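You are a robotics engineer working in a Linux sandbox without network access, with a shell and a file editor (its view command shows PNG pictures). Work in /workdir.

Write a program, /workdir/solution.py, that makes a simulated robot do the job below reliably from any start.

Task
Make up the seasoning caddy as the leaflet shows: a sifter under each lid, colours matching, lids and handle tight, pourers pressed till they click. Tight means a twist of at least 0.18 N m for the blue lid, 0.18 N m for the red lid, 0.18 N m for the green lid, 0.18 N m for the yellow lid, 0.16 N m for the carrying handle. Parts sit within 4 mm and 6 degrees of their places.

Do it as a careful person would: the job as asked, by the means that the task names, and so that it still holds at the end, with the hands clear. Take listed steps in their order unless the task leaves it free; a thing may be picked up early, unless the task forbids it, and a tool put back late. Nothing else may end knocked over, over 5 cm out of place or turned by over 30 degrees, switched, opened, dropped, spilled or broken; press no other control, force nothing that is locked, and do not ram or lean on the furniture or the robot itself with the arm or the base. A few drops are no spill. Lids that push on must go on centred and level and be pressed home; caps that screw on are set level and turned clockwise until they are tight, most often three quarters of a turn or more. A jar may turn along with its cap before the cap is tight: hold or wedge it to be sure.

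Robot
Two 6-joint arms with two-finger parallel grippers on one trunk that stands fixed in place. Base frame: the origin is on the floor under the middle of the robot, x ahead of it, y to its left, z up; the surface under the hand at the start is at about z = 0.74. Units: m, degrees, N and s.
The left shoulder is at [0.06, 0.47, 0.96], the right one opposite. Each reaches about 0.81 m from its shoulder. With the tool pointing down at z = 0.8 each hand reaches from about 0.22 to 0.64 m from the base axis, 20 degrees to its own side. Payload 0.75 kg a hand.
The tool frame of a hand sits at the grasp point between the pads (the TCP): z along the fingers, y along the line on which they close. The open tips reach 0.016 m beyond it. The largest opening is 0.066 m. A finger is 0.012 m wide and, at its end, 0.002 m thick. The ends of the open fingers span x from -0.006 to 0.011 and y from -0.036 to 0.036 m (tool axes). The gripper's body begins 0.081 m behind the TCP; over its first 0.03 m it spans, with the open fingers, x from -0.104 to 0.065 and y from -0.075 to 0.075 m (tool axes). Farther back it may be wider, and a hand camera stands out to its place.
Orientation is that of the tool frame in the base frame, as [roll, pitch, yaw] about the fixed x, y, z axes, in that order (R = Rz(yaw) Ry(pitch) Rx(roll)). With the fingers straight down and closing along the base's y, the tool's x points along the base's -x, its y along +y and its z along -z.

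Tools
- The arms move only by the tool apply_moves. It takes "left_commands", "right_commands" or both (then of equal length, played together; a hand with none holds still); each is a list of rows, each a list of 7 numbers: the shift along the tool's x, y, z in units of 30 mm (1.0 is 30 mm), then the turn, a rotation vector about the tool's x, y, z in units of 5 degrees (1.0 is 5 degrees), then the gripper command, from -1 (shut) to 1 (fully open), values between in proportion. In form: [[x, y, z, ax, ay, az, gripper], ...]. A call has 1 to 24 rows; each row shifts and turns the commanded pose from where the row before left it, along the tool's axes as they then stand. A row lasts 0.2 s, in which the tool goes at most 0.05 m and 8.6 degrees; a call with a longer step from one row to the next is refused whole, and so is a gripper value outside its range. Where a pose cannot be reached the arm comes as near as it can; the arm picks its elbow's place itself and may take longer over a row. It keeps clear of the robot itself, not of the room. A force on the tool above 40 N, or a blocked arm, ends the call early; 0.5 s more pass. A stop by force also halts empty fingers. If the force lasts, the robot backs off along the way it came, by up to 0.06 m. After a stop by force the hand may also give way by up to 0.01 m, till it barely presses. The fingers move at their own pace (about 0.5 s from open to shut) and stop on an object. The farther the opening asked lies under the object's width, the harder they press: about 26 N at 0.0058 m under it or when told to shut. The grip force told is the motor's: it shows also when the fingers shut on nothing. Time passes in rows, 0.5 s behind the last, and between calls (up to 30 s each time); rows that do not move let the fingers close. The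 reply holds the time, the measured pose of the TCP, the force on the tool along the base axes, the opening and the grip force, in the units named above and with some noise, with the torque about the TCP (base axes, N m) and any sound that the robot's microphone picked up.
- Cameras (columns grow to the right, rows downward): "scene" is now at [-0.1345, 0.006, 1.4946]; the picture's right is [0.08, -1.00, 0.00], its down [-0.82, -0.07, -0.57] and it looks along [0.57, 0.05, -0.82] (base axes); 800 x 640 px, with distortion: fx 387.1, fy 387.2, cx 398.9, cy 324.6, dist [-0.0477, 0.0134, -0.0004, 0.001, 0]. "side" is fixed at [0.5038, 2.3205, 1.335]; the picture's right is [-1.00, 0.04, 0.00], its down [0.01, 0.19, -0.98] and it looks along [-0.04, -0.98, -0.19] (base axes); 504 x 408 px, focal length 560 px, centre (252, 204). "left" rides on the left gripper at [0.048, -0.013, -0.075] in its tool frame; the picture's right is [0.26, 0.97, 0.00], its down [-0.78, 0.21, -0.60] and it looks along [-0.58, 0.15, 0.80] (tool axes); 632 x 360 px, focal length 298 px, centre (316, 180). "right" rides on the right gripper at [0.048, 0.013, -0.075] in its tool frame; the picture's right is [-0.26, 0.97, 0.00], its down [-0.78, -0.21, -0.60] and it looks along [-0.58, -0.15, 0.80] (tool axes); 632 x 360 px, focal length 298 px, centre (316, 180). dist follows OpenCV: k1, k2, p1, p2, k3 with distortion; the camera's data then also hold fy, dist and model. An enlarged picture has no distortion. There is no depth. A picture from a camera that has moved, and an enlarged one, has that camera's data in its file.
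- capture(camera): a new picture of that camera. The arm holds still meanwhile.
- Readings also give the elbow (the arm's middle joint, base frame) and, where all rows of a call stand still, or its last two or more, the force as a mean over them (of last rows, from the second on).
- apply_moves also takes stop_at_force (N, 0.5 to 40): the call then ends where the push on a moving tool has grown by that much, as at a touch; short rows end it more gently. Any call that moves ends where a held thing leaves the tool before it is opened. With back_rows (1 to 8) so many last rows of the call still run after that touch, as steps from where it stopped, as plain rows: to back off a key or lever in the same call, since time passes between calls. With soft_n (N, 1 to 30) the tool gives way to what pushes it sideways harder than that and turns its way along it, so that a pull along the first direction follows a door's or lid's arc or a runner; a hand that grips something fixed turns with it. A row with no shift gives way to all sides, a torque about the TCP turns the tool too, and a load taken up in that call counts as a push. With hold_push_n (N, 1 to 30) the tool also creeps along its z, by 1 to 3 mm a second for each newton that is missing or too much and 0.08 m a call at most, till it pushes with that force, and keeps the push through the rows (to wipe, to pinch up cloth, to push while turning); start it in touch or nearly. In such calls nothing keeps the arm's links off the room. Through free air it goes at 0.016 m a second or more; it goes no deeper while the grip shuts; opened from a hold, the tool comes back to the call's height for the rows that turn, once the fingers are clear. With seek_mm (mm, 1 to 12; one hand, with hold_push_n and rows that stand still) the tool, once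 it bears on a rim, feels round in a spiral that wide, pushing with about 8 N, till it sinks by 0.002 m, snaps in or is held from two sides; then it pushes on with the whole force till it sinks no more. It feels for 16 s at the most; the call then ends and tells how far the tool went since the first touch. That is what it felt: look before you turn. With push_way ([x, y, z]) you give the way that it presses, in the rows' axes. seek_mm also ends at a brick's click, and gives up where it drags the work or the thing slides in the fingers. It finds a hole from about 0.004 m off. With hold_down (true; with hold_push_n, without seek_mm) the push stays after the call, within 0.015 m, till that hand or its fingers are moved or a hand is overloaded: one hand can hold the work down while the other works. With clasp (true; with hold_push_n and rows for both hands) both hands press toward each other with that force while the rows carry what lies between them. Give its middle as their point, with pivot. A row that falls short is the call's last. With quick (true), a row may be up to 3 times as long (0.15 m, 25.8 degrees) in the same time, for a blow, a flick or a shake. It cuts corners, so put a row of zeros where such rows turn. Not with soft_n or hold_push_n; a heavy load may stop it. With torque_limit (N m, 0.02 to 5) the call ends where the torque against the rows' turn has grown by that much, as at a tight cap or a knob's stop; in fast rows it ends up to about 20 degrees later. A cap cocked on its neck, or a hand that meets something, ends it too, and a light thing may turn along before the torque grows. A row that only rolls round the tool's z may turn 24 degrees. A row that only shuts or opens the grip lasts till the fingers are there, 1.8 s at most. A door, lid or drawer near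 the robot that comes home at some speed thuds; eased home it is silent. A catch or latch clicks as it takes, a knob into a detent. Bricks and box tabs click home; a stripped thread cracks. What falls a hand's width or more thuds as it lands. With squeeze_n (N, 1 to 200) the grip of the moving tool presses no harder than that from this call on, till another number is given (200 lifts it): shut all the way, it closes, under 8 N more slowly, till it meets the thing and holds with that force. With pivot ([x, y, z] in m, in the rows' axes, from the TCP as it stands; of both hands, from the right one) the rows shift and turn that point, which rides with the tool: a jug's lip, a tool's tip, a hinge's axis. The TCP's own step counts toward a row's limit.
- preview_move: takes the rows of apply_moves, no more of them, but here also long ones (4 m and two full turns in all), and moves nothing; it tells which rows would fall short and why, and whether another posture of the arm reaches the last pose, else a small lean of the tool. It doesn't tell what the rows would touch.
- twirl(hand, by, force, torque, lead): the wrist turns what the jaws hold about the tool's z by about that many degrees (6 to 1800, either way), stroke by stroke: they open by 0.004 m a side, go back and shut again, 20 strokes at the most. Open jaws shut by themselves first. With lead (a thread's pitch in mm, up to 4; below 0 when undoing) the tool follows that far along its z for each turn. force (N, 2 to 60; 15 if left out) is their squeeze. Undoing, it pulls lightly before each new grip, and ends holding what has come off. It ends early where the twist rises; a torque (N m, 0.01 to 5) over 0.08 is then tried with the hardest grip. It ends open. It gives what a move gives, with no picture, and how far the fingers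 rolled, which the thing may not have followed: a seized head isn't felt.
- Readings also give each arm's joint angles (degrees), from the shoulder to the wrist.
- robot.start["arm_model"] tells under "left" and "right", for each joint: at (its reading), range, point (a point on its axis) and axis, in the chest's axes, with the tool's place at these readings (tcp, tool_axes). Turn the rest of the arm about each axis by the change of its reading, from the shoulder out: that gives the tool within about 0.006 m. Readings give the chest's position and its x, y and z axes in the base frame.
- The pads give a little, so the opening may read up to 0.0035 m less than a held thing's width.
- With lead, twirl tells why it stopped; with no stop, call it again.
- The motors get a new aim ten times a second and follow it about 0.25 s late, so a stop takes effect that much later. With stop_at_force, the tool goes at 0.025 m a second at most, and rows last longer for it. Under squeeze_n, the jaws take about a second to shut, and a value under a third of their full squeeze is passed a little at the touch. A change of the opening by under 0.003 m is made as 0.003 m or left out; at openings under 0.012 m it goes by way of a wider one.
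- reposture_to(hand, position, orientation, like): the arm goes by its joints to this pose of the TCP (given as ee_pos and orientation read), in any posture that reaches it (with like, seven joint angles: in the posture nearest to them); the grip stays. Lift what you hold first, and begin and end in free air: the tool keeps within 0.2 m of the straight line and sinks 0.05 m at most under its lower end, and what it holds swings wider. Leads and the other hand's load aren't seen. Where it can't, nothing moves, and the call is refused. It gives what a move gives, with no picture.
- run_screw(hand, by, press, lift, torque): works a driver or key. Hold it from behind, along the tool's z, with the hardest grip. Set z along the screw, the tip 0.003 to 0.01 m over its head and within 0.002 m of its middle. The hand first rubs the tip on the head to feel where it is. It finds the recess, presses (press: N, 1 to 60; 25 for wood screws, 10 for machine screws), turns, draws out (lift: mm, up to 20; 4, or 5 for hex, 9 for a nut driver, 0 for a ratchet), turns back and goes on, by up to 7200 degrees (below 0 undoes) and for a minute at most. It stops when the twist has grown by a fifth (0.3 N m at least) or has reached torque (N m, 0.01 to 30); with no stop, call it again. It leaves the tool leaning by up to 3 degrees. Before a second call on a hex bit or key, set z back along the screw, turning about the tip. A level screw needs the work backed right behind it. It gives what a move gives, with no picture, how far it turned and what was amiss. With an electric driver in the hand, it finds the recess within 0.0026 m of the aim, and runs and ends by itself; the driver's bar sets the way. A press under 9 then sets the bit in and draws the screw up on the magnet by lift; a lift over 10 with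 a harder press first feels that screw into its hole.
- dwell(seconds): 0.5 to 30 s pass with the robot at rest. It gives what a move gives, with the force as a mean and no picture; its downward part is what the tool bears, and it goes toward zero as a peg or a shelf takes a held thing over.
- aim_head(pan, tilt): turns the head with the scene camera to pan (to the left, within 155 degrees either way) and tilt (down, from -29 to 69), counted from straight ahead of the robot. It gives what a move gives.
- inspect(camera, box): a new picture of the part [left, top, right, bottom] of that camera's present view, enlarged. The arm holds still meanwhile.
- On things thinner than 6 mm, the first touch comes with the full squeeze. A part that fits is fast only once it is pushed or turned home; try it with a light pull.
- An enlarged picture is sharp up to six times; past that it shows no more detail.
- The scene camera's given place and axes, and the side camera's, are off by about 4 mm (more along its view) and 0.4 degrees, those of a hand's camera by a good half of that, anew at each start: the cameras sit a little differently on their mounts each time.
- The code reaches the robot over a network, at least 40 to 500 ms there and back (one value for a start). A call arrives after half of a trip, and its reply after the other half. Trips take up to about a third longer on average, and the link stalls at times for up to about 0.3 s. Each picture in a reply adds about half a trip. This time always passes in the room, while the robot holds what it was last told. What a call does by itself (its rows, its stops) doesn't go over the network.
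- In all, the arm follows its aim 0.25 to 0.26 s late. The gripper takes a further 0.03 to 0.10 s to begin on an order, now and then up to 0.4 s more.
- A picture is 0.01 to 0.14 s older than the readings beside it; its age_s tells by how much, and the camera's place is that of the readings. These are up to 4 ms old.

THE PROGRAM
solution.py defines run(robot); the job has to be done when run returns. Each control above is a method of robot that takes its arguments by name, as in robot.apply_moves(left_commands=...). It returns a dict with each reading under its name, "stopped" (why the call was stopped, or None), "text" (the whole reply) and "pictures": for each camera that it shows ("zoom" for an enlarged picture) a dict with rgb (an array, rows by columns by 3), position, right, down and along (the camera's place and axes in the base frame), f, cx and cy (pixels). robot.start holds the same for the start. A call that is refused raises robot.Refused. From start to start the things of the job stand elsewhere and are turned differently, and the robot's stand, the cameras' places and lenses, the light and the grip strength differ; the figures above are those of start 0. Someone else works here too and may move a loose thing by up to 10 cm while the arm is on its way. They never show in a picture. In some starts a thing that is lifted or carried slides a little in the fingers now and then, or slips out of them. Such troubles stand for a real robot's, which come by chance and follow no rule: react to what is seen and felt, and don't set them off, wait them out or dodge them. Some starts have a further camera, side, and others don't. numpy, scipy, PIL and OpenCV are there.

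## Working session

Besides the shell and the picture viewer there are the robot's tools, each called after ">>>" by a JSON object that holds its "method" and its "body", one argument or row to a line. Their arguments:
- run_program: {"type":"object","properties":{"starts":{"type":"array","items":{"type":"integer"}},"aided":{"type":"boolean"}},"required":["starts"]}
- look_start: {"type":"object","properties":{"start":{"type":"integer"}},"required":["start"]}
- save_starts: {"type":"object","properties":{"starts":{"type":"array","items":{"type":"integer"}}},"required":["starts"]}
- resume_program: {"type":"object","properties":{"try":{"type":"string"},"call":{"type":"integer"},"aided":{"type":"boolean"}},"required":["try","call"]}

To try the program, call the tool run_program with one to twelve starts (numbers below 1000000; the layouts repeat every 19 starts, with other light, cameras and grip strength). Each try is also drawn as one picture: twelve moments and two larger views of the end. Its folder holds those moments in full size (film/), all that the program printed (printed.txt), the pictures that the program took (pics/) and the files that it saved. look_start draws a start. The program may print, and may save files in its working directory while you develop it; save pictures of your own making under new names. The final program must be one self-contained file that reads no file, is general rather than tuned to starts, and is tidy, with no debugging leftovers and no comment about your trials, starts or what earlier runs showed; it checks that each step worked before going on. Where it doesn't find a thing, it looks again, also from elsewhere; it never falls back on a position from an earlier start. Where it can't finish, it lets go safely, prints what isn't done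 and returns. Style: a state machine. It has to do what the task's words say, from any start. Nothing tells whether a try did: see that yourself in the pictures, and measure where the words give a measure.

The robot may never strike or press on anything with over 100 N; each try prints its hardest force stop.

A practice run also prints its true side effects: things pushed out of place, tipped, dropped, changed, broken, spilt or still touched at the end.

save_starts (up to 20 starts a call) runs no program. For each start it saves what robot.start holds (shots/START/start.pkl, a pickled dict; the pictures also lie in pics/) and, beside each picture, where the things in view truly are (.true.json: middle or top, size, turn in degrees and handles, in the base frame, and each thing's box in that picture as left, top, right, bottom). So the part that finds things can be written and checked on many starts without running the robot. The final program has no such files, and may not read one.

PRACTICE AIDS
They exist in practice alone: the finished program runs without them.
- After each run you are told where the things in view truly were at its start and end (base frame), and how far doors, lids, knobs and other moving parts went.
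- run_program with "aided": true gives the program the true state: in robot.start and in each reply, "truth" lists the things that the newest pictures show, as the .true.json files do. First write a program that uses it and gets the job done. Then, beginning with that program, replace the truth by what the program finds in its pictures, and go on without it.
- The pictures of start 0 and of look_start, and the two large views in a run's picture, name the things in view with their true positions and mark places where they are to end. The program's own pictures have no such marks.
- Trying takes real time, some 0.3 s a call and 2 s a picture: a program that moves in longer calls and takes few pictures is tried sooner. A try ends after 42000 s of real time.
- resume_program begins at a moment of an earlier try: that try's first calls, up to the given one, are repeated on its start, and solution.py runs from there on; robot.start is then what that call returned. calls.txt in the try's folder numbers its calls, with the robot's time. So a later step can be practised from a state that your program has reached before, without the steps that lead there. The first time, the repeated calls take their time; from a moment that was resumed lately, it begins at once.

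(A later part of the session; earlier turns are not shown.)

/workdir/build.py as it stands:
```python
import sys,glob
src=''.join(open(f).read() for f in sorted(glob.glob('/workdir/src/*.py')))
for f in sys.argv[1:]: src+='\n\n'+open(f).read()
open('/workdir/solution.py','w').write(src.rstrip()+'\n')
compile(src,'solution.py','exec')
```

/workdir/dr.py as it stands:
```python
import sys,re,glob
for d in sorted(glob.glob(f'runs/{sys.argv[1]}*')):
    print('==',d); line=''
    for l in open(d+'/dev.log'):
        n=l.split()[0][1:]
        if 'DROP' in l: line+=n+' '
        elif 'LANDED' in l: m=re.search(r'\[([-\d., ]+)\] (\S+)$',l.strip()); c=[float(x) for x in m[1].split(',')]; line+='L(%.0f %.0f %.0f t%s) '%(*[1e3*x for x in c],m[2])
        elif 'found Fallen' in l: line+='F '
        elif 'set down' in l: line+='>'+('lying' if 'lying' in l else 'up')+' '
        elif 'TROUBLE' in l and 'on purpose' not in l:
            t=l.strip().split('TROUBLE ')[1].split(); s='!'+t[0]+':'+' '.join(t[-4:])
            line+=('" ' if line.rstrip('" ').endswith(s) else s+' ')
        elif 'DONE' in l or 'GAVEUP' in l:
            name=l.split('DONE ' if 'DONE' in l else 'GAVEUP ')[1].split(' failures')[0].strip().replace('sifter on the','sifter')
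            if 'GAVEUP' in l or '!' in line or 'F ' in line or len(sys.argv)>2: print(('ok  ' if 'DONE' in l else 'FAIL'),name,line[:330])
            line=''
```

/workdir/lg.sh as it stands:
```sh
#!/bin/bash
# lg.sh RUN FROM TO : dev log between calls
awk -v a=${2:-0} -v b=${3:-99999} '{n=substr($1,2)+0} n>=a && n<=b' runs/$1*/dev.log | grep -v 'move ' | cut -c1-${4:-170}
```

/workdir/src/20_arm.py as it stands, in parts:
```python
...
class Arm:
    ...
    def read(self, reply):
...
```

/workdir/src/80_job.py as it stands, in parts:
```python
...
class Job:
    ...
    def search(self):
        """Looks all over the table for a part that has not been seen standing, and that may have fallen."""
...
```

>>> {"method": "run_program", "body": {
  "starts": [1,2,6,10,13,16],
  "aided": true
}}

```text
start 1: the program ran to its end; ended at 6182 s after 2023 calls; force stops 0; side effects: caddy pourer0 on the floor; picture: runs/062_start1/film.png
truly, at the start (base frame, m): bamboo caddy middle [0.452, 0.16, 0.761], turned -177.0 degrees; salt jar middle [0.488, 0.305, 0.779], turned -90.0 degrees; sifter middle [0.398, -0.151, 0.749], turned -90.0 degrees; chilli jar middle [0.384, 0.466, 0.779], turned -155.0 degrees; sifter middle [0.398, -0.217, 0.749], turned -90.0 degrees; pepper jar middle [0.376, 0.38, 0.779], turned -91.0 degrees; sifter middle [0.388, -0.328, 0.749], turned 85.0 degrees; cumin jar middle [0.488, 0.475, 0.779], turned -90.0 degrees; sifter middle [0.325, -0.182, 0.745], turned -35.0 degrees; soy cruet middle [0.549, 0.37, 0.796], turned -13.0 degrees; vinegar cruet middle [0.578, 0.475, 0.796], turned -90.0 degrees; toothpick holder middle [0.561, 0.287, 0.774], turned 18.0 degrees; blue lid middle [0.488, -0.165, 0.755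], turned -90.0 degrees; red lid middle [0.589, -0.337, 0.755], turned 3.0 degrees; green lid middle [0.495, -0.276, 0.755], turned 76.0 degrees; yellow lid middle [0.564, -0.25, 0.755], turned 93.0 degrees
truly, at the end (base frame, m): bamboo caddy middle [0.391, 0.078, 0.761], turned -8.0 degrees; salt jar middle [0.279, 0.055, 0.787], turned -98.0 degrees; sifter middle [0.279, 0.054, 0.821], turned -38.0 degrees; chilli jar middle [0.351, 0.044, 0.787], turned 127.0 degrees; sifter middle [0.492, 0.027, 0.821], turned 62.0 degrees; pepper jar middle [0.422, 0.037, 0.787], turned -83.0 degrees; cumin jar middle [0.492, 0.027, 0.787], turned 123.0 degrees; soy cruet middle [0.29, 0.131, 0.804], turned -95.0 degrees; vinegar cruet middle [0.503, 0.1, 0.804], turned -87.0 degrees; toothpick holder middle [0.446, 0.112, 0.782], turned 92.0 degrees; blue lid middle [0.279, 0.055, 0.824], turned -100.0 degrees; red lid middle [0.351, 0.044, 0.824], turned -9.0 degrees; green lid middle [0.422, 0.037, 0.824], turned 90.0 degrees; yellow lid middle [0.492, 0.027, 0.824], turned 144.0 degrees; black pourer middle [0.432, 0.444, 0.012], turned 52.0 degrees; orange pourer middle [0.647, -0.049, 0.752], turned 43.0 degrees

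start 2: the program ran to its end; ended at 7270 s after 2437 calls; force stops 0; side effects: caddy pourer0 on the floor; picture: runs/062_start2/film.png
truly, at the start (base frame, m): bamboo caddy middle [0.433, 0.011, 0.761], turned -126.0 degrees; salt jar middle [0.493, 0.253, 0.779], turned 91.0 degrees; sifter middle [0.399, -0.226, 0.749], turned -88.0 degrees; chilli jar middle [0.388, 0.426, 0.779], turned 3.0 degrees; sifter middle [0.423, -0.285, 0.749], turned 62.0 degrees; pepper jar middle [0.379, 0.357, 0.779], turned -59.0 degrees; sifter middle [0.416, -0.348, 0.749], turned -107.0 degrees; cumin jar middle [0.493, 0.371, 0.779], turned -79.0 degrees; sifter middle [0.405, -0.424, 0.749], turned -88.0 degrees; soy cruet middle [0.576, 0.325, 0.796], turned -91.0 degrees; vinegar cruet middle [0.577, 0.41, 0.796], turned -91.0 degrees; toothpick holder middle [0.597, 0.269, 0.774], turned 163.0 degrees; blue lid middle [0.49, -0.237, 0.755], turned -88.0 degrees; red lid middle [0.6, -0.304, 0.755], turned 50.0 degrees; green lid middle [0.495, -0.407, 0.755], turned -88.0 degrees; yellow lid middle [0.522, -0.339, 0.755], turned 15.0 degrees
truly, at the end (base frame, m): bamboo caddy middle [0.394, 0.073, 0.761], turned -14.0 degrees; salt jar middle [0.28, 0.062, 0.787], turned 41.0 degrees; sifter middle [0.418, 0.027, 0.821], turned -121.0 degrees; chilli jar middle [0.351, 0.045, 0.787], turned -69.0 degrees; sifter middle [0.28, 0.062, 0.821], turned 112.0 degrees; pepper jar middle [0.418, 0.026, 0.787], turned -119.0 degrees; sifter middle [0.351, 0.045, 0.821], turned -69.0 degrees; cumin jar middle [0.488, 0.01, 0.787], turned -85.0 degrees; sifter middle [0.488, 0.01, 0.821], turned -98.0 degrees; soy cruet middle [0.3, 0.136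, 0.804], turned 34.0 degrees; vinegar cruet middle [0.541, 0.143, 0.792], turned -158.0 degrees; toothpick holder middle [0.454, 0.099, 0.782], turned -175.0 degrees; blue lid middle [0.272, 0.054, 0.828], turned -59.0 degrees; red lid middle [0.351, 0.045, 0.824], turned 107.0 degrees; green lid middle [0.418, 0.026, 0.824], turned 165.0 degrees; yellow lid middle [0.488, 0.01, 0.824], turned -6.0 degrees

start 6: the program ran to its end; ended at 6173 s after 2233 calls; force stops 0; side effects: caddy sifter3 on the floor; picture: runs/062_start6/film.png
truly, at the start (base frame, m): bamboo caddy middle [0.492, 0.094, 0.761], turned 162.0 degrees; salt jar middle [0.513, 0.316, 0.779], turned 66.0 degrees; sifter middle [0.379, -0.238, 0.745], turned -170.0 degrees; chilli jar middle [0.425, 0.489, 0.779], turned -117.0 degrees; sifter middle [0.473, -0.258, 0.749], turned 56.0 degrees; pepper jar middle [0.448, 0.39, 0.779], turned -90.0 degrees; sifter middle [0.443, -0.323, 0.749], turned -108.0 degrees; cumin jar middle [0.533, 0.449, 0.779], turned -15.0 degrees; sifter middle [0.615, -0.271, 0.749], turned -148.0 degrees; soy cruet middle [0.606, 0.367, 0.796], turned 56.0 degrees; vinegar cruet middle [0.602, 0.465, 0.796], turned 67.0 degrees; toothpick holder middle [0.608, 0.299, 0.774], turned 58.0 degrees; blue lid middle [0.538, -0.165, 0.755], turned -90.0 degrees; red lid middle [0.45, -0.188, 0.755], turned 22.0 degrees; green lid middle [0.538, -0.335, 0.755], turned -90.0 degrees; yellow lid middle [0.538, -0.25, 0.755], turned -90.0 degrees
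truly, at the end (base frame, m):

start 10: the program ran to its end; ended at 5112 s after 2081 calls; force stops 0; side effects: none; picture: runs/062_start10/film.png
truly, at the start (base frame, m): bamboo caddy middle [0.447, 0.119, 0.761], turned -13.0 degrees; salt jar middle [0.486, 0.381, 0.779], turned 3.0 degrees; sifter middle [0.495, -0.193, 0.749], turned -44.0 degrees; chilli jar middle [0.404, 0.533, 0.779], turned -4.0 degrees; sifter middle [0.383, -0.105, 0.749], turned 92.0 degrees; pepper jar middle [0.324, 0.528, 0.775], turned -143.0 degrees; sifter middle [0.571, -0.186, 0.749], turned -118.0 degrees; cumin jar middle [0.488, 0.525, 0.779], turned -90.0 degrees; sifter middle [0.422, -0.303, 0.749], turned -174.0 degrees; soy cruet middle [0.578, 0.44, 0.796], turned -90.0 degrees; vinegar cruet middle [0.578, 0.525, 0.796], turned -90.0 degrees; toothpick holder middle [0.571, 0.377, 0.774], turned -2.0 degrees; blue lid middle [0.488, -0.115, 0.755], turned -90.0 degrees; red lid middle [0.6, -0.293, 0.755], turned 164.0 degrees; green lid middle [0.488, -0.285, 0.755], turned -90.0 degrees; yellow lid middle [0.413, -0.233, 0.755], turned -26.0 degrees
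truly, at the end (base frame, m): bamboo caddy middle [0.389, 0.082, 0.761], turned -7.0 degrees; salt jar middle [0.278, 0.059, 0.787], turned -126.0 degrees; sifter middle [0.424, 0.283, 0.759], turned 91.0 degrees; chilli jar middle [0.349, 0.048, 0.787], turned -28.0 degrees; sifter middle [0.299, -0.301, 0.759], turned 30.0 degrees; pepper jar middle [0.421, 0.038, 0.787], turned -34.0 degrees; sifter middle [0.277, 0.059, 0.821], turned -70.0 degrees; cumin jar middle [0.491, 0.029, 0.787], turned -115.0 degrees; soy cruet middle [0.287, 0.133, 0.804], turned 135.0 degrees; vinegar cruet middle [0.503, 0.105, 0.804], turned -79.0 degrees; toothpick holder middle [0.499, 0.382, 0.775], turned 63.0 degrees; blue lid middle [0.312, 0.057, 0.789], turned -96.0 degrees; red lid middle [0.349, 0.048, 0.824], turned -150.0 degrees; green lid middle [0.421, 0.038, 0.824], turned -92.0 degrees; yellow lid middle [0.491, 0.029, 0.824], turned -154.0 degrees; black pourer middle [0.287, 0.133, 0.868], turned -95.0 degrees

start 13: the program ran to its end; ended at 7419 s after 2575 calls; force stops 0; side effects: caddy lid0 on the floor; caddy sifter1 on the floor; picture: runs/062_start13/film.png
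truly, at the start (base frame, m): bamboo caddy middle [0.448, -0.03, 0.761], turned 41.0 degrees; salt jar middle [0.488, 0.205, 0.779], turned -90.0 degrees; sifter middle [0.377, -0.275, 0.749], turned -86.0 degrees; chilli jar middle [0.442, 0.393, 0.779], turned -164.0 degrees; sifter middle [0.414, -0.369, 0.749], turned -72.0 degrees; pepper jar middle [0.413, 0.29, 0.779], turned 165.0 degrees; sifter middle [0.555, -0.37, 0.749], turned -98.0 degrees; cumin jar middle [0.324, 0.278, 0.775], turned -134.0 degrees; sifter middle [0.419, -0.447, 0.749], turned 88.0 degrees; soy cruet middle [0.578, 0.29, 0.796], turned -90.0 degrees; vinegar cruet middle [0.578, 0.375, 0.796], turned -90.0 degrees; toothpick holder middle [0.506, 0.337, 0.774], turned 1.0 degrees; blue lid middle [0.488, -0.265, 0.755], turned -84.0 degrees; red lid middle [0.574, -0.455, 0.755], turned 42.0 degrees; green lid middle [0.48, -0.452, 0.755], turned -86.0 degrees; yellow lid middle [0.49, -0.343, 0.755], turned 91.0 degrees
truly, at the end (base frame, m): bamboo caddy middle [0.383, 0.068, 0.761], turned -3.0 degrees; salt jar middle [0.274, 0.038, 0.787], turned 167.0 degrees; sifter middle [0.346, 0.034, 0.821], turned -99.0 degrees; chilli jar middle [0.345, 0.034, 0.787], turned 6.0 degrees; sifter middle [0.504, -0.201, 0.005], turned 54.0 degrees; pepper jar middle [0.415, 0.028, 0.787], turned 176.0 degrees; sifter middle [0.554, 0.098, 0.745], turned -8.0 degrees; cumin jar middle [0.487, 0.023, 0.787], turned -162.0 degrees; sifter middle [0.394, -0.196, 0.745], turned -21.0 degrees; soy cruet middle [0.277, 0.112, 0.804], turned 96.0 degrees; vinegar cruet middle [0.494, 0.1, 0.804], turned -39.0 degrees; toothpick holder middle [0.435, 0.105, 0.782], turned -110.0 degrees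; blue lid middle [0.513, -0.23, 0.017], turned -101.0 degrees; red lid middle [0.345, 0.034, 0.824], turned -31.0 degrees; green lid middle [0.415, 0.028, 0.824], turned -56.0 degrees; yellow lid middle [0.487, 0.023, 0.824], turned -116.0 degrees

start 16: the program ran to its end; ended at 5866 s after 2062 calls; force stops 0; side effects: none; picture: runs/062_start16/film.png
truly, at the start (base frame, m): bamboo caddy middle [0.531, 0.006, 0.761], turned -88.0 degrees; salt jar middle [0.538, 0.255, 0.779], turned -90.0 degrees; sifter middle [0.44, -0.208, 0.749], turned -93.0 degrees; chilli jar middle [0.451, 0.409, 0.779], turned 48.0 degrees; sifter middle [0.634, -0.331, 0.749], turned -98.0 degrees; pepper jar middle [0.448, 0.34, 0.779], turned -90.0 degrees; sifter middle [0.415, -0.399, 0.749], turned 140.0 degrees; cumin jar middle [0.373, 0.231, 0.775], turned 88.0 degrees; sifter middle [0.437, -0.276, 0.749], turned 118.0 degrees; soy cruet middle [0.628, 0.34, 0.796], turned -90.0 degrees; vinegar cruet middle [0.628, 0.425, 0.796], turned -90.0 degrees; toothpick holder middle [0.605, 0.245, 0.774], turned -78.0 degrees; blue lid middle [0.529, -0.227, 0.755], turned -93.0 degrees; red lid middle [0.604, -0.401, 0.755], turned -93.0 degrees; green lid middle [0.519, -0.397, 0.755], turned -93.0 degrees; yellow lid middle [0.524, -0.312, 0.755], turned -93.0 degrees
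truly, at the end (base frame, m): bamboo caddy middle [0.431, 0.088, 0.761], turned -4.0 degrees; salt jar middle [0.32, 0.056, 0.787], turned 135.0 degrees; chilli jar middle [0.392, 0.053, 0.787], turned -156.0 degrees; sifter middle [0.471, -0.25, 0.763], turned 31.0 degrees; pepper jar middle [0.465, 0.046, 0.787], turned -82.0 degrees; sifter middle [0.438, -0.217, 0.763], turned -151.0 degrees; cumin jar middle [0.537, 0.043, 0.787], turned 45.0 degrees; soy cruet middle [0.326, 0.133, 0.804], turned -166.0 degrees; vinegar cruet middle [0.541, 0.119, 0.804], turned 90.0 degrees; toothpick holder middle [0.483, 0.125, 0.782], turned -33.0 degrees; blue lid middle [0.32, 0.056, 0.824], turned -63.0 degrees; red lid middle [0.392, 0.053, 0.824], turned 10.0 degrees; green lid middle [0.465, 0.046, 0.824], turned -75.0 degrees; yellow lid middle [0.537, 0.043, 0.824], turned 7.0 degrees; orange pourer middle [0.472, 0.092, 0.778], turned -2.0 degrees; carrying handle middle [0.421, 0.119, 0.846], turned -92.0 degrees
```

```bash
cd /workdir && python3 build.py; python3 dr.py 062; for d in runs/062*; do echo $d $(grep -c LANDED $d/dev.log) $(grep -c 'DROP' $d/dev.log) $(grep -c GAVEUP $d/dev.log); done
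```

```text
== runs/062_start1
ok   blue jar 79 L(318 208 763 t90) F >up 
ok   yellow jar 225 L(483 39 785 t69) !check:sit in its seat F >up 
ok   sifter blue jar 327 L(405 -176 755 t19) !fetch:0.0 mm, not 37.4 
ok   sifter yellow jar >lying !relay:0.0 mm, not 37.4 >lying !relay:it where it was >lying >up 682 L(280 -4 745 t0) 
ok   green lid 855 L(474 -57 751 t0) !check:sit in its seat " !fetch:it where it was 
ok   orange cruet 1111 L(513 119 819 t13) !check:sit in its seat F >up 
FAIL black pourer 1205 L(432 444 12 t118) !search:nowhere to be seen " " " " " " 
FAIL orange pourer 1538 L(647 0 753 t90) !search:nowhere to be seen " " " " " " 
ok   holder 1870 L(514 290 759 t90) F !relay:it do not agree >up 
== runs/062_start10
ok   blue jar 78 L(265 49 785 t69) !check:sit in its seat F >up 
ok   green jar 224 L(421 48 798 t15) !check:sit in its seat F >up 
FAIL sifter yellow jar >lying !relay:it where it was >lying !relay:it where it was F !relay:it where it was F !relay:it do not agree " !relay:it where it was F !relay:it do not agree " 
FAIL blue lid 765 L(312 58 789 t88) !check:sit in its seat !search:nowhere to be seen " " " " " 
ok   green lid 1185 L(468 -27 763 t90) !check:sit in its seat >lying >up 
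ok   yellow lid 1321 L(512 2 789 t90) !check:sit in its seat F >up 
ok   black cruet 1431 L(464 382 766 t90) F >up 
ok   orange cruet 1508 L(497 189 770 t81) F !relay:it do not agree " " " >up 
ok   black pourer 1650 L(406 242 753 t90) !check:sit in its seat 
ok   orange pourer 1734 !check:sit in its seat 
FAIL holder 1819 L(428 133 781 t90) !check:sit in its seat F !relay:1.6 mm, not 30.0 F >lying !relay:it do not agree " " >up !relay:it where it was F !relay:it where it was 
== runs/062_start13
ok   blue jar 80 L(268 11 785 t72) !check:sit in its seat F >up 
ok   red jar 177 L(352 15 799 t33) !check:sit in its seat F >lying >up !fetch:it where it was 
ok   green jar 314 L(425 19 798 t20) !check:sit in its seat F >up 
ok   yellow jar 412 L(392 209 779 t0) !place:now the measured one 
ok   sifter red jar 536 L(419 -35 759 t117) !check:sit in its seat 
FAIL sifter green jar 617 L(566 92 745 t180) >lying !relay:it where it was !relay:1.4 mm, not 37.4 !relay:it where it was " " !relay:hand can bring it F !relay:it where it was 
FAIL sifter yellow jar !relay:it where it was " " " " " " " 
FAIL blue lid 1036 !check:sit in its seat !search:nowhere to be seen " " " " " 
ok   red lid 1374 !check:sit in its seat >lying >up 
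ok   yellow lid 1546 F !relay:it do not agree " " " >lying >up 
ok   black cruet 1756 L(226 107 786 t113) L(578 375 796 t0) !check:sit in its seat F >lying >up 
ok   orange cruet !fetch:now the measured one F >lying >up 1949 L(382 481 762 t89) F >up 
ok   orange pourer 2101 !check:sit in its seat 
ok   holder 2187 L(511 227 759 t90) F >up !relay:for the left hand >lying !relay:it do not agree >up !relay:for the left hand >lying >up 
FAIL handle 2344 F !relay:for the right hand !search:nowhere to be seen F !relay:it where it was F !relay:it where it was F !relay:it where it was !search:nowhere to be seen " 
== runs/062_start16
ok   blue jar 95 L(529 38 787 t91) F >up 
ok   red jar !fetch:it where it was 184 L(522 243 767 t90) F >up 
ok   yellow jar 312 L(565 249 767 t90) F >lying >up 
ok   red lid 647 !check:sit in its seat >lying >up 
FAIL sifter yellow jar 861 !check:sit in its seat >lying >lying >lying F !relay:it where it was F F !relay:it where it was F F !relay:it where it was F F !relay:it where it was F F !relay:it where it was F F !relay:it where it was 
ok   orange cruet 1258 L(579 275 766 t90) !check:sit in its seat !fetch:0.0 mm, not 44.0 F >up 
FAIL black pourer 1373 L(69 151 63 t52) !check:sit in its seat !search:nowhere to be seen " F !search:nowhere to be seen " " " 
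ok   holder F >lying !relay:it do not agree " " " >up 1918 L(463 124 781 t90) !check:sit in its seat F >up 
== runs/062_start2
ok   blue jar 95 L(377 182 768 t81) F !relay:hand can bring it !search:nowhere to be seen F !relay:hand can bring it !search:nowhere to be seen F >lying >up 
ok   green jar !fetch:it where it was 362 L(409 56 801 t0) !check:sit in its seat F >up 
FAIL blue lid 743 L(480 -205 761 t13) !check:sit in its seat !search:nowhere to be seen " " " " " 
ok   black cruet 1341 L(437 288 766 t90) F >up 
FAIL black pourer 1448 !search:nowhere to be seen " " " " " " 
FAIL orange pourer 1784 !fetch:it do not agree !relay:it do not agree !check:sit in its seat !search:nowhere to be seen " " " 
ok   holder 2097 L(437 131 781 t90) !check:sit in its seat F !relay:it do not agree !relay:it where it was F >up 
FAIL handle 2234 F !relay:hand can bring it !search:nowhere to be seen F !relay:hand can bring it !relay:it where it was F !relay:it where it was !search:nowhere to be seen F !relay:hand can bring it 
== runs/062_start6
ok   blue jar !slide:the caddy has moved 124 L(441 215 763 t90) F !relay:it do not agree >up 
ok   red jar 214 L(526 402 767 t90) L(435 375 779 t0) L(535 451 779 t0) F !relay:it where it was F >lying >up 
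ok   green jar 336 L(489 281 783 t12) F >up 
ok   yellow jar 408 L(550 335 767 t90) !search:nowhere to be seen F >up 
FAIL sifter yellow jar >lying !relay:it where it was F !relay:it where it was F !relay:it where it was F !relay:it where it was F !relay:it where it was F !relay:0.0 mm, not 37.4 F !relay:it where it was F !relay:it where it was 
FAIL sifter blue jar 929 >lying >up >lying !relay:it do not agree !check:sit in its seat !fetch:it where it was >lying !relay:it where it was F !relay:it where it was F !relay:it where it was F !relay:it where it was F !relay:it where it was 
ok   red lid 1305 !check:sit in its seat 
FAIL black cruet 1507 !check:sit in its seat !search:nowhere to be seen " " " " " 
ok   orange cruet 1816 F >up 
ok   orange pourer >up 1910 !check:sit in its seat F !relay:for the left hand F !relay:0.0 mm, not 26.0 
ok   holder !fetch:0.0 mm, not 30.0 F >up 2138 
ok   handle 2170 !check:sit in its seat 
runs/062_start1 18 18 2
runs/062_start10 15 17 3
runs/062_start13 11 17 4
runs/062_start16 12 18 2
runs/062_start2 17 18 4
runs/062_start6 6 16 3
```

```bash
cd /workdir && grep -n "measured one" runs/062_start13/dev.log | cut -c1-260 | head -4; ./lg.sh 062_start10 560 760 190 | grep -v "checkpoint\|ease\|caddy scene" | head -60
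```

```text
148:[435 1160s] TEXT ['stopped in row 1 (left hand): the held thing left the tool; the commanded pose is now the measured one']
149:[435 1160s] TROUBLE place yellow jar the left hand was stopped: stopped in row 1 (left hand): the held thing left the tool; the commanded pose is now the measured one
712:[1879 5356s] TEXT ['stopped in row 2 (left hand): the held thing left the tool; the commanded pose is now the measured one']
713:[1879 5356s] TROUBLE fetch orange cruet the left hand was stopped: stopped in row 2 (left hand): the held thing left the tool; the commanded pose is now the measured one
[566 1223s]   refind sifter [ 0.47 -0.15 -0.36] turn 178 plain 0.83 TRUE-est [-5.5  0.6  0.3] tilt 180/178
[569 1237s]   refind sifter [0.15 0.52 1.04] turn 0 plain 1.00 TRUE-est [-5.6  0.1 -0.7] tilt 180/179
[575 1246s]   load sifter shift [-0.07 -0.02  0.78] axis [-0.03  0.11 -0.02] clar 0.94 w 36.3 ang 150 TRUE-est [-5.8  0.  -0.2] tilt 180/179 True
[575 1246s]   set down sifter lying ang 150 [ 307.42 -308.49  758.54]
[583 1264s]      then TRUE-est [-5.9  3.2  0.5] tilt 90/90
[591 1299s]   refind sifter [-0.95  2.67  2.22] turn 115 plain 0.84 TRUE-est [-7.   0.7  1.3] tilt 90/91
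[594 1316s]   refind sifter NONE
[594 1316s] TROUBLE relay sifter on the yellow jar the right camera does not see it where it was
[607 1328s]   found Fallen sifter [433.78 259.95 753.16] match 0.77 ev 23 TRUE-est [-9.8 -1.9  5.8] tilt 90/26
[610 1369s]   seated yellow jar l20 [ 0.54 -1.23 -1.27] [-0.04 -0.16] plain 0.82 TRUE-est [-6.  -0.2  1.3] tilt 0/0
[610 1369s] RECHECKED yellow jar failures 1
[618 1399s]   refind sifter [-3.   -2.71  7.65] turn 90 plain 0.91 TRUE-est [-5.1 -0.7  0.2] tilt 90/90
[621 1414s]   refind sifter NONE
[621 1414s] TROUBLE relay sifter on the yellow jar the left camera does not see it where it was
[634 1428s]   found Fallen sifter [433.69 259.85 753.22] match 0.76 ev 22 TRUE-est [-9.7 -1.8  5.8] tilt 90/27
[637 1470s]   seated yellow jar l20 [-0.32 -1.33 -0.03] [-0.03  0.24] plain 0.84 TRUE-est [-5.4 -0.4  0. ] tilt 0/0
[637 1470s] RECHECKED yellow jar failures 1
[645 1499s]   refind sifter [-10.62  -5.85  17.23] turn 90 plain 0.97 TRUE-est [-4.8 -0.6 -0.1] tilt 90/89
[648 1514s]   refind sifter [ 2.33 -0.78 -0.12] turn 29 plain 0.79 TRUE-est [-7.1  0.2  0.1] tilt 90/117
[648 1514s] TROUBLE relay sifter on the yellow jar two looks at it do not agree
[661 1548s]   seated yellow jar l20 [-0.46 -1.3   0.27] [-0.11  0.15] plain 0.82 TRUE-est [-5.3 -0.1 -0.3] tilt 0/0
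[661 1548s] RECHECKED yellow jar failures 1
[669 1578s]   refind sifter [-9.34 -6.15 15.63] turn 90 plain 0.89 TRUE-est [-5.4  0.2  0.7] tilt 90/90
[672 1593s]   refind sifter [-3.42 -0.18 -4.03] turn 28 plain 0.77 TRUE-est [-1.9  0.3  4.7] tilt 90/118
[672 1593s] TROUBLE relay sifter on the yellow jar two looks at it do not agree
[684 1623s]   seated yellow jar l20 [-0.02 -0.98 -0.05] [-0.29  0.04] plain 0.81 TRUE-est [-5.4 -0.4  0. ] tilt 0/0
[684 1623s] RECHECKED yellow jar failures 1
[692 1651s]   refind sifter [-3.98 -8.26 10.55] turn 124 plain 0.81 TRUE-est [-9.8  2.9  3.2] tilt 90/125
[694 1669s]   refind sifter NONE
[694 1669s] TROUBLE relay sifter on the yellow jar the left camera does not see it where it was
[708 1686s]   found Fallen sifter [433.42 259.7  753.63] match 0.76 ev 23 TRUE-est [-9.4 -1.7  5.4] tilt 90/27
[711 1728s]   seated yellow jar l20 [ 0.14 -1.16 -0.76] [0.12 0.06] plain 0.83 TRUE-est [-5.4  0.1  0.8] tilt 0/0
[711 1728s] RECHECKED yellow jar failures 1
[719 1758s]   refind sifter [-3.15 -2.62  7.4 ] turn 90 plain 0.88 TRUE-est [-5.1 -0.7  0.7] tilt 90/90
[722 1775s]   refind sifter [-1.23 -0.63 -0.47] turn 147 plain 0.79 TRUE-est [-3.9 -0.1  1.2] tilt 90/57
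[722 1775s] TROUBLE relay sifter on the yellow jar two looks at it do not agree
[734 1804s]   seated yellow jar l20 [ 0.69 -0.93 -1.07] [-0.18 -0.16] plain 0.84 TRUE-est [-5.9 -0.1  1.1] tilt 0/0
[734 1804s] RECHECKED yellow jar failures 1
[742 1834s]   refind sifter [ -7.08 -17.5   11.19] turn 87 plain 0.85 TRUE-est [-7.5 11.4  5. ] tilt 90/85
[745 1851s]   refind sifter [-4.55 11.19  5.17] turn 29 plain 0.78 TRUE-est [-2.9  0.2 -0.2] tilt 90/113
[745 1851s] TROUBLE relay sifter on the yellow jar two looks at it do not agree
[752 1865s] GAVEUP sifter on the yellow jar
[757 1881s]   refind blue lid [ 1.33 -0.38 -0.67] turn 0 plain 0.75 TRUE-est [-5.7  0.2 -0.9] tilt 0/0
```

```bash
cd /workdir && ./lg.sh 062_start13 600 1000 190 | grep -v "checkpoint\|ease\|caddy scene" | head -64; cat vs.py
```

```text
[603 1535s]   seated sifter r0 [ 0.46 -0.33 -0.26] [0.05 0.34] plain 1.00 TRUE-est [6.2 6.9 0.3] tilt 0/0
[603 1535s] DONE sifter on the red jar failures 2
[611 1565s]   refind sifter [-0.48 -0.67 -0.34] turn 0 plain 0.84 TRUE-est [10.8  9.6  0.5] tilt 0/0
[617 1576s] DROP sifter row 15 of 18 foot [447.51 -33.69 907.59]
[618 1582s] TEXT ['heard: thud']
[620 1583s] LANDED sifter [0.566, 0.092, 0.745] 180
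[620 1583s] TROUBLE place sifter on the green jar dropped on purpose
[631 1600s]   found Part sifter [559.78  82.91 745.  ] match 0.61 ev 6 TRUE-est [6.2 9.1 0. ] tilt 180/0
[647 1641s]   found Part sifter [412.11 -45.37 745.02] match 0.90 ev 33 TRUE-est [ 6.9  7.4 -0. ] tilt 180/0
[650 1662s]   seated green jar l20 [-0.09  1.03 -0.52] [-0.24  0.04] plain 0.85 TRUE-est [6.  8.1 0.5] tilt 0/0
[650 1662s] RECHECKED green jar failures 2
[658 1684s]   refind sifter [ 0.53 -0.64  0.31] turn 178 plain 0.96 TRUE-est [ 6.4  8.  -0.4] tilt 180/178
[661 1705s]   refind sifter [-0.24 -0.35 -0.1 ] turn 2 plain 1.00 TRUE-est [ 6.6  8.3 -0.2] tilt 180/178
[667 1717s]   load sifter shift [-0.16 -0.16  0.01] axis [0.06 0.41 0.06] clar 0.84 w 36.4 ang 135 TRUE-est [ 6.4  8.1 -0.4] tilt 180/178 True
[667 1717s]   set down sifter lying ang 135 [ 360.8 -180.   758.7]
[674 1733s]      then TRUE-est [10.2  1.   0.3] tilt 90/90
[682 1761s]   refind sifter [ 1.73  3.04 -2.15] turn 27 plain 0.80 TRUE-est [1.6 5.1 7.3] tilt 90/23
[684 1776s]   refind sifter NONE
[684 1776s] TROUBLE relay sifter on the green jar the right camera does not see it where it was
[698 1816s]   seated green jar l20 [-0.1   1.17 -0.29] [-0.33 -0.  ] plain 0.85 TRUE-est [6.1 7.7 0.3] tilt 0/0
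[698 1816s] RECHECKED green jar failures 2
[707 1852s]   refind sifter [0.05 1.07 0.06] turn 179 plain 0.96 TRUE-est [ 6.5  8.1 -0.2] tilt 180/179
[709 1864s]   refind sifter [ 0.28 -0.34  0.  ] turn 0 plain 0.93 TRUE-est [ 6.2  8.4 -0.2] tilt 180/179
[723 1886s] TROUBLE relay sifter on the green jar the left fingers stopped at 1.4 mm, not 37.4
[734 1903s]   found Part sifter [545.69  88.85 745.  ] match 0.61 ev 6 
[737 1925s]   seated green jar l20 [ 0.28  1.02 -0.26] [-0.26  0.03] plain 0.86 
[737 1925s] RECHECKED green jar failures 2
[746 1962s]   refind sifter NONE
[746 1962s] TROUBLE relay sifter on the green jar the left camera does not see it where it was
[757 1982s]   found Part sifter [545.69  88.84 745.  ] match 0.61 ev 6 
[760 2004s]   seated green jar r20 [0.05 0.99 0.31] [-0.33  0.  ] plain 0.73 
[760 2004s] RECHECKED green jar failures 2
[769 2042s]   refind sifter NONE
[769 2042s] TROUBLE relay sifter on the green jar the left camera does not see it where it was
[780 2061s]   found Part sifter [545.69  88.85 745.  ] match 0.61 ev 6 
[783 2083s]   seated green jar r20 [0.13 0.95 0.1 ] [-0.3  0.1] plain 0.75 
[783 2083s] RECHECKED green jar failures 2
[792 2120s]   refind sifter NONE
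[792 2120s] TROUBLE relay sifter on the green jar the left camera does not see it where it was
[803 2140s]   found Part sifter [545.69  88.84 745.  ] match 0.61 ev 6 
[806 2163s]   seated green jar r20 [-0.02  1.19  0.02] [-0.34  0.04] plain 0.77 
[806 2163s] RECHECKED green jar failures 2
[815 2200s]   refind sifter [ 2.54 -0.78 -0.99] turn 170 plain 0.77 
[815 2200s] TROUBLE relay sifter on the green jar no hand can bring it
[829 2221s]   found Fallen sifter [706.5  507.55 752.45] match 0.71 ev 22 
[832 2266s]   seated green jar r20 [ 0.21  1.07 -0.04] [-0.35  0.  ] plain 0.71 
[832 2266s] RECHECKED green jar failures 2
[838 2277s]   found Part sifter [545.69  88.84 745.  ] match 0.61 ev 6 
[841 2305s]   refind sifter NONE
[841 2305s] TROUBLE relay sifter on the green jar the left camera does not see it where it was
[849 2323s] GAVEUP sifter on the green jar
[855 2351s]   refind sifter NONE
[855 2351s] TROUBLE relay sifter on the yellow jar the left camera does not see it where it was
[866 2371s]   found Part sifter [545.69  88.84 745.  ] match 0.61 ev 6 
[869 2394s]   seated yellow jar l20 [ 1.23 -1.31  0.02] [-0.22  0.06] plain 0.89 
[869 2394s] RECHECKED yellow jar failures 2
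[878 2431s]   refind sifter NONE
[878 2431s] TROUBLE relay sifter on the yellow jar the left camera does not see it where it was
[889 2451s]   found Part sifter [545.69  88.85 745.  ] match 0.61 ev 6 
[892 2473s]   seated yellow jar l20 [ 0.97 -1.35  0.53] [-0.26 -0.  ] plain 0.88 
[892 2473s] RECHECKED yellow jar failures 2
[901 2511s]   refind sifter NONE
[901 2511s] TROUBLE relay sifter on the yellow jar the left camera does not see it where it was
[912 2532s]   found Part sifter [545.69  88.85 745.  ] match 0.61 ev 6 
import sys,glob
from PIL import Image
# vs.py run_start calls... -> tmp/a.png
fs=[]
for a in sys.argv[1:]:
    if '_' in a: run=a; continue
    fs+=sorted(glob.glob(f'runs/{run}/v_{int(a):04d}_*.jpg'))[:1] or sorted(glob.glob(f'runs/{run}/pics/{int(a):03d}_*.png'))[:1]
ims=[Image.open(f).convert('RGB').resize((632,360)) for f in fs]
c=3; r=-(-len(ims)//c); S=Image.new('RGB',(632*c,360*r))
for k,i in enumerate(ims): S.paste(i,(632*(k%c),360*(k//c)))
S.save('tmp/a.png'); print(len(ims))
```

```bash
cd /workdir && python3 vs.py 062_start10 591 594 648 062_start13 682 684 709 746 062_start6 $(grep "refind sifter" runs/062_start6/dev.log | sed -n '7,8p' | cut -c2-5 | tr -d ' ' | cut -c1-3); ./lg.sh 062_start6 540 700 170 | grep -v "checkpoint\|ease\|caddy scene\|seated\|RECHECK" | head -30
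```

```text
9
[540 1367s] DROP sifter row 19 of 20 foot [322.95  37.48 838.  ]
[542 1374s] TEXT ['heard: thud']
[543 1374s] TROUBLE place sifter on the blue jar dropped on purpose
[564 1423s] DONE sifter on the blue jar failures 1
[572 1443s]   refind sifter [ 0.86 -0.28 -0.43] turn 0 plain 0.88 
[580 1454s] DROP sifter row 8 of 11 foot [425.97 -13.74 838.35]
[583 1459s] TROUBLE place sifter on the red jar dropped on purpose
[594 1475s]   found Part sifter [460.08 -29.35 744.98] match 0.81 ev 24 
[620 1542s]   refind sifter [ 0.86  0.03 -0.5 ] turn 0 plain 0.93 
[628 1556s]   load sifter shift [-0.2   0.03 -0.31] axis [-0.39 -0.16  0.07] clar 0.90 w 36.3 ang 10  True
[628 1556s]       stack moved [ 0.6 -0.1]
[630 1558s]   load sifter shift [ 0.06  0.1  -0.15] axis [-0.39 -0.07  0.08] clar 0.89 w 36.3 ang 10  True
[630 1558s]       stack moved [-0.  -0.5]
[637 1565s]   load sifter shift [-0.16 -0.03  0.17] axis [-0.34 -0.05  0.07] clar 0.90 w 36.3 ang 10  True
[641 1569s] DONE sifter on the red jar failures 1
[648 1588s]   refind sifter [ 0.63  0.3  -0.52] turn 0 plain 0.87 
[654 1597s] DROP sifter row 12 of 15 foot [475.81   6.69 839.91]
[655 1602s] TEXT ['heard: thud']
[657 1603s] TROUBLE place sifter on the green jar dropped on purpose
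[668 1620s]   found Part sifter [516.64 -91.22 745.03] match 0.85 ev 28 
[679 1656s]   refind sifter [ 0.42  0.35 -0.24] turn 0 plain 0.94 
[687 1671s]   load sifter shift [-0.29  0.09  0.1 ] axis [-0.51  0.59  0.19] clar 0.91 w 36.5 ang 20  True
[687 1671s]       stack moved [0. 0.]
[689 1673s]   load sifter shift [-0.05 -0.    0.03] axis [-0.04 -0.12  0.01] clar 0.90 w 36.5 ang 20  True
[689 1673s]       stack moved [-0.5  0.1]
[694 1678s]   load sifter shift [-0.14  0.03  0.03] axis [-0.17 -0.12  0.06] clar 0.89 w 36.5 ang 20  True
[698 1683s] DONE sifter on the green jar failures 1
```

View /workdir/tmp/a.png

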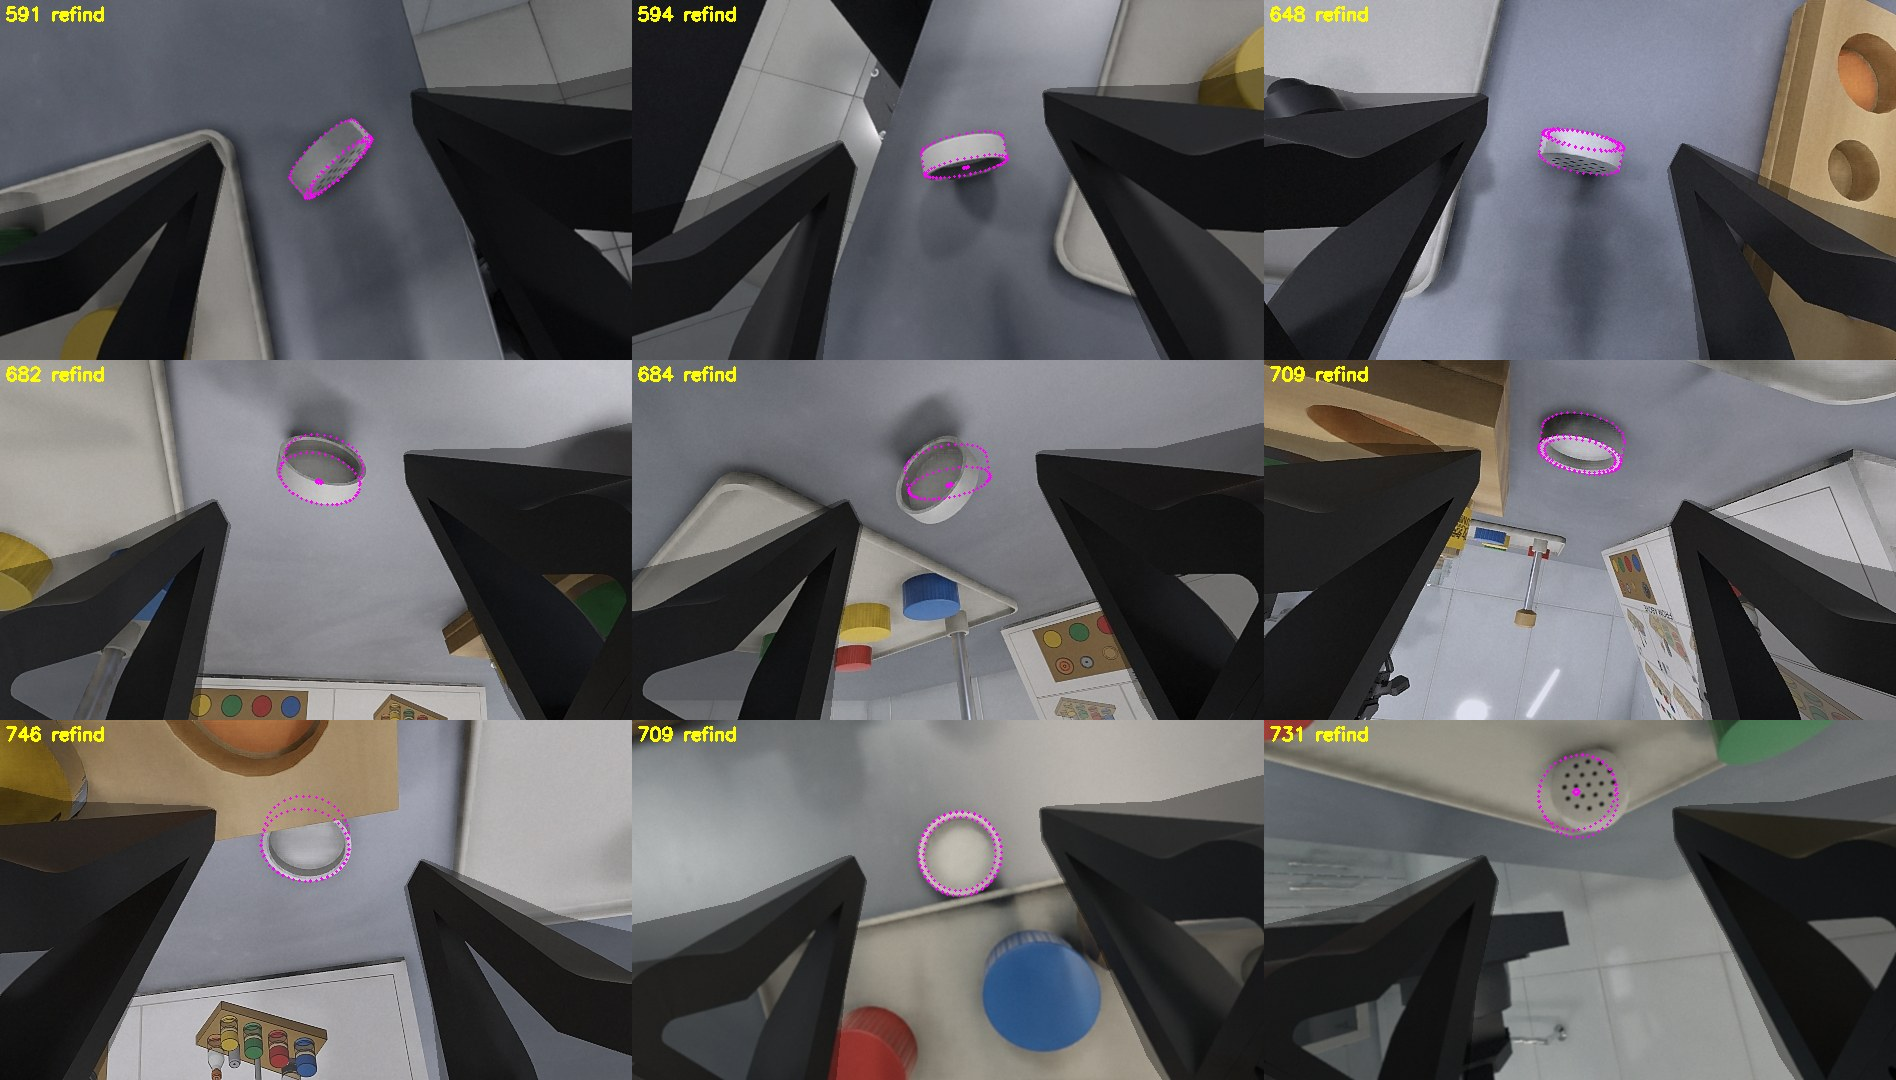

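```bash
cd /workdir && python3 - <<'E'
import glob,re
for d in sorted(glob.glob('runs/062*')):
    L=open(d+'/dev.log').read().split('\n'); s=''; laid=False
    for k,l in enumerate(L):
        if 'set down' in l: laid='lying' in l
        if 'DONE' in l or 'GAVEUP' in l or 'found' in l: laid=False
        if 'refind' in l:
            m=re.search(r'tilt (\d+)/(\d+)',l); n=l.split()[0][1:]; name=re.search(r'refind ([a-z ]+)',l)[1].strip().split()[-1]; t=re.search(r'turn (\d+)',l)
            if 'NONE' in l: s+=' %s:%s%s:NONE'%(n,name[:4],'*'*laid)
            elif m and (abs(int(m[1])-int(m[2]))>10 or int(t[1])>25): s+=' %s:%s%s:%s/%s^%s'%(n,name[:4],'*'*laid,m[1],m[2],t[1])
            elif not m and int(t[1])>25: s+=' %s:%s%s:?^%s'%(n,name[:4],'*'*laid,t[1])
    print(d[9:],s)
E
```

```text
start1  449:sift:180/179^179 579:sift:180/179^179 605:sift*:NONE 627:sift:180/179^179 918:sift:NONE 1891:hold:90/74^159
start10  515:sift:168/167^167 544:sift*:NONE 566:sift:180/178^178 591:sift*:90/91^115 594:sift*:NONE 618:sift:90/90^90 621:sift:NONE 645:sift:90/89^90 648:sift:90/117^29 669:sift:90/90^90 672:sift:90/118^28 692:sift:90/125^124 694:sift:NONE 719:sift:90/90^90 722:sift:90/57^147 742:sift:90/85^87 745:sift:90/113^29 1101:lid:167/166^166 1237:lid:90/90^90 1363:lid:90/89^53 1528:crue:81/99^179 1532:crue:81/80^178 1546:crue:81/99^179 1548:crue:81/81^180 1561:crue:81/99^178 1565:crue:81/80^178 1579:crue:81/99^178 1581:crue:81/81^179 1905:hold*:90/89^178 1908:hold*:90/87^176 1921:hold*:90/90^179 1924:hold*:90/91^179 1938:hold*:90/89^178 1941:hold*:90/88^177 1954:hold*:90/90^179 1982:hold:180/56^56 1984:hold:NONE 1999:hold:NONE
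start13  266:jar:NONE 658:sift:180/178^178 682:sift*:90/23^27 684:sift*:NONE 707:sift*:180/179^179 746:sift:NONE 769:sift:NONE 792:sift:NONE 815:sift:?^170 841:sift:NONE 855:sift:NONE 878:sift:NONE 901:sift:NONE 924:sift:NONE 947:sift:NONE 970:sift:NONE 993:sift:NONE 1016:sift:NONE 1423:lid:?^178 1574:lid:?^176 1576:lid:?^177 1599:lid:?^176 1601:lid:?^177 1624:lid:?^177 1626:lid:?^177 1649:lid:?^177 1651:lid:?^177 2061:pour:?^34 2207:hold:90/88^173 2237:hold*:90/94^177 2240:hold*:90/86^179 2424:hand:NONE 2462:hand:NONE 2479:hand:NONE
start16  165:jar:NONE 697:lid:?^178 904:sift:?^179 958:sift:?^179 988:sift:NONE 1026:sift:NONE 1057:sift:NONE 1091:sift:NONE 1126:sift:NONE 1161:sift:NONE 1364:pour:118/115^47 1818:hold*:90/96^177 1821:hold*:90/86^178 1834:hold*:90/96^177 1837:hold*:90/89^175 1850:hold*:90/90^176 1853:hold*:90/86^176 1866:hold*:90/95^177 1869:hold*:90/89^176 1882:hold*:90/85^172 1911:hold:180/0^0
start2  343:jar:NONE 768:lid:13/0^0 1183:lid:180/178^178 1814:pour:?^77 1817:pour:?^77 1844:pour:?^91 1846:pour:?^91 2137:hold:?^47 2149:hold:?^47 2152:hold:NONE 2172:hold:90/89^31 2199:hold:180/0^0 2336:hand:NONE 2378:hand:NONE
start6  144:jar:90/86^175 147:jar:90/91^176 233:jar:NONE 706:sift:?^178 731:sift*:NONE 756:sift:NONE 780:sift:NONE 804:sift:NONE 828:sift:NONE 882:sift:NONE 906:sift:?^139 909:sift:NONE 955:lid:?^178 1018:lid:?^169 1040:lid*:?^179 1043:lid*:?^179 1075:sift*:?^170 1080:sift*:NONE 1125:sift*:NONE 1151:sift:NONE 1177:sift:NONE 1202:sift:NONE 1228:sift:NONE
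```

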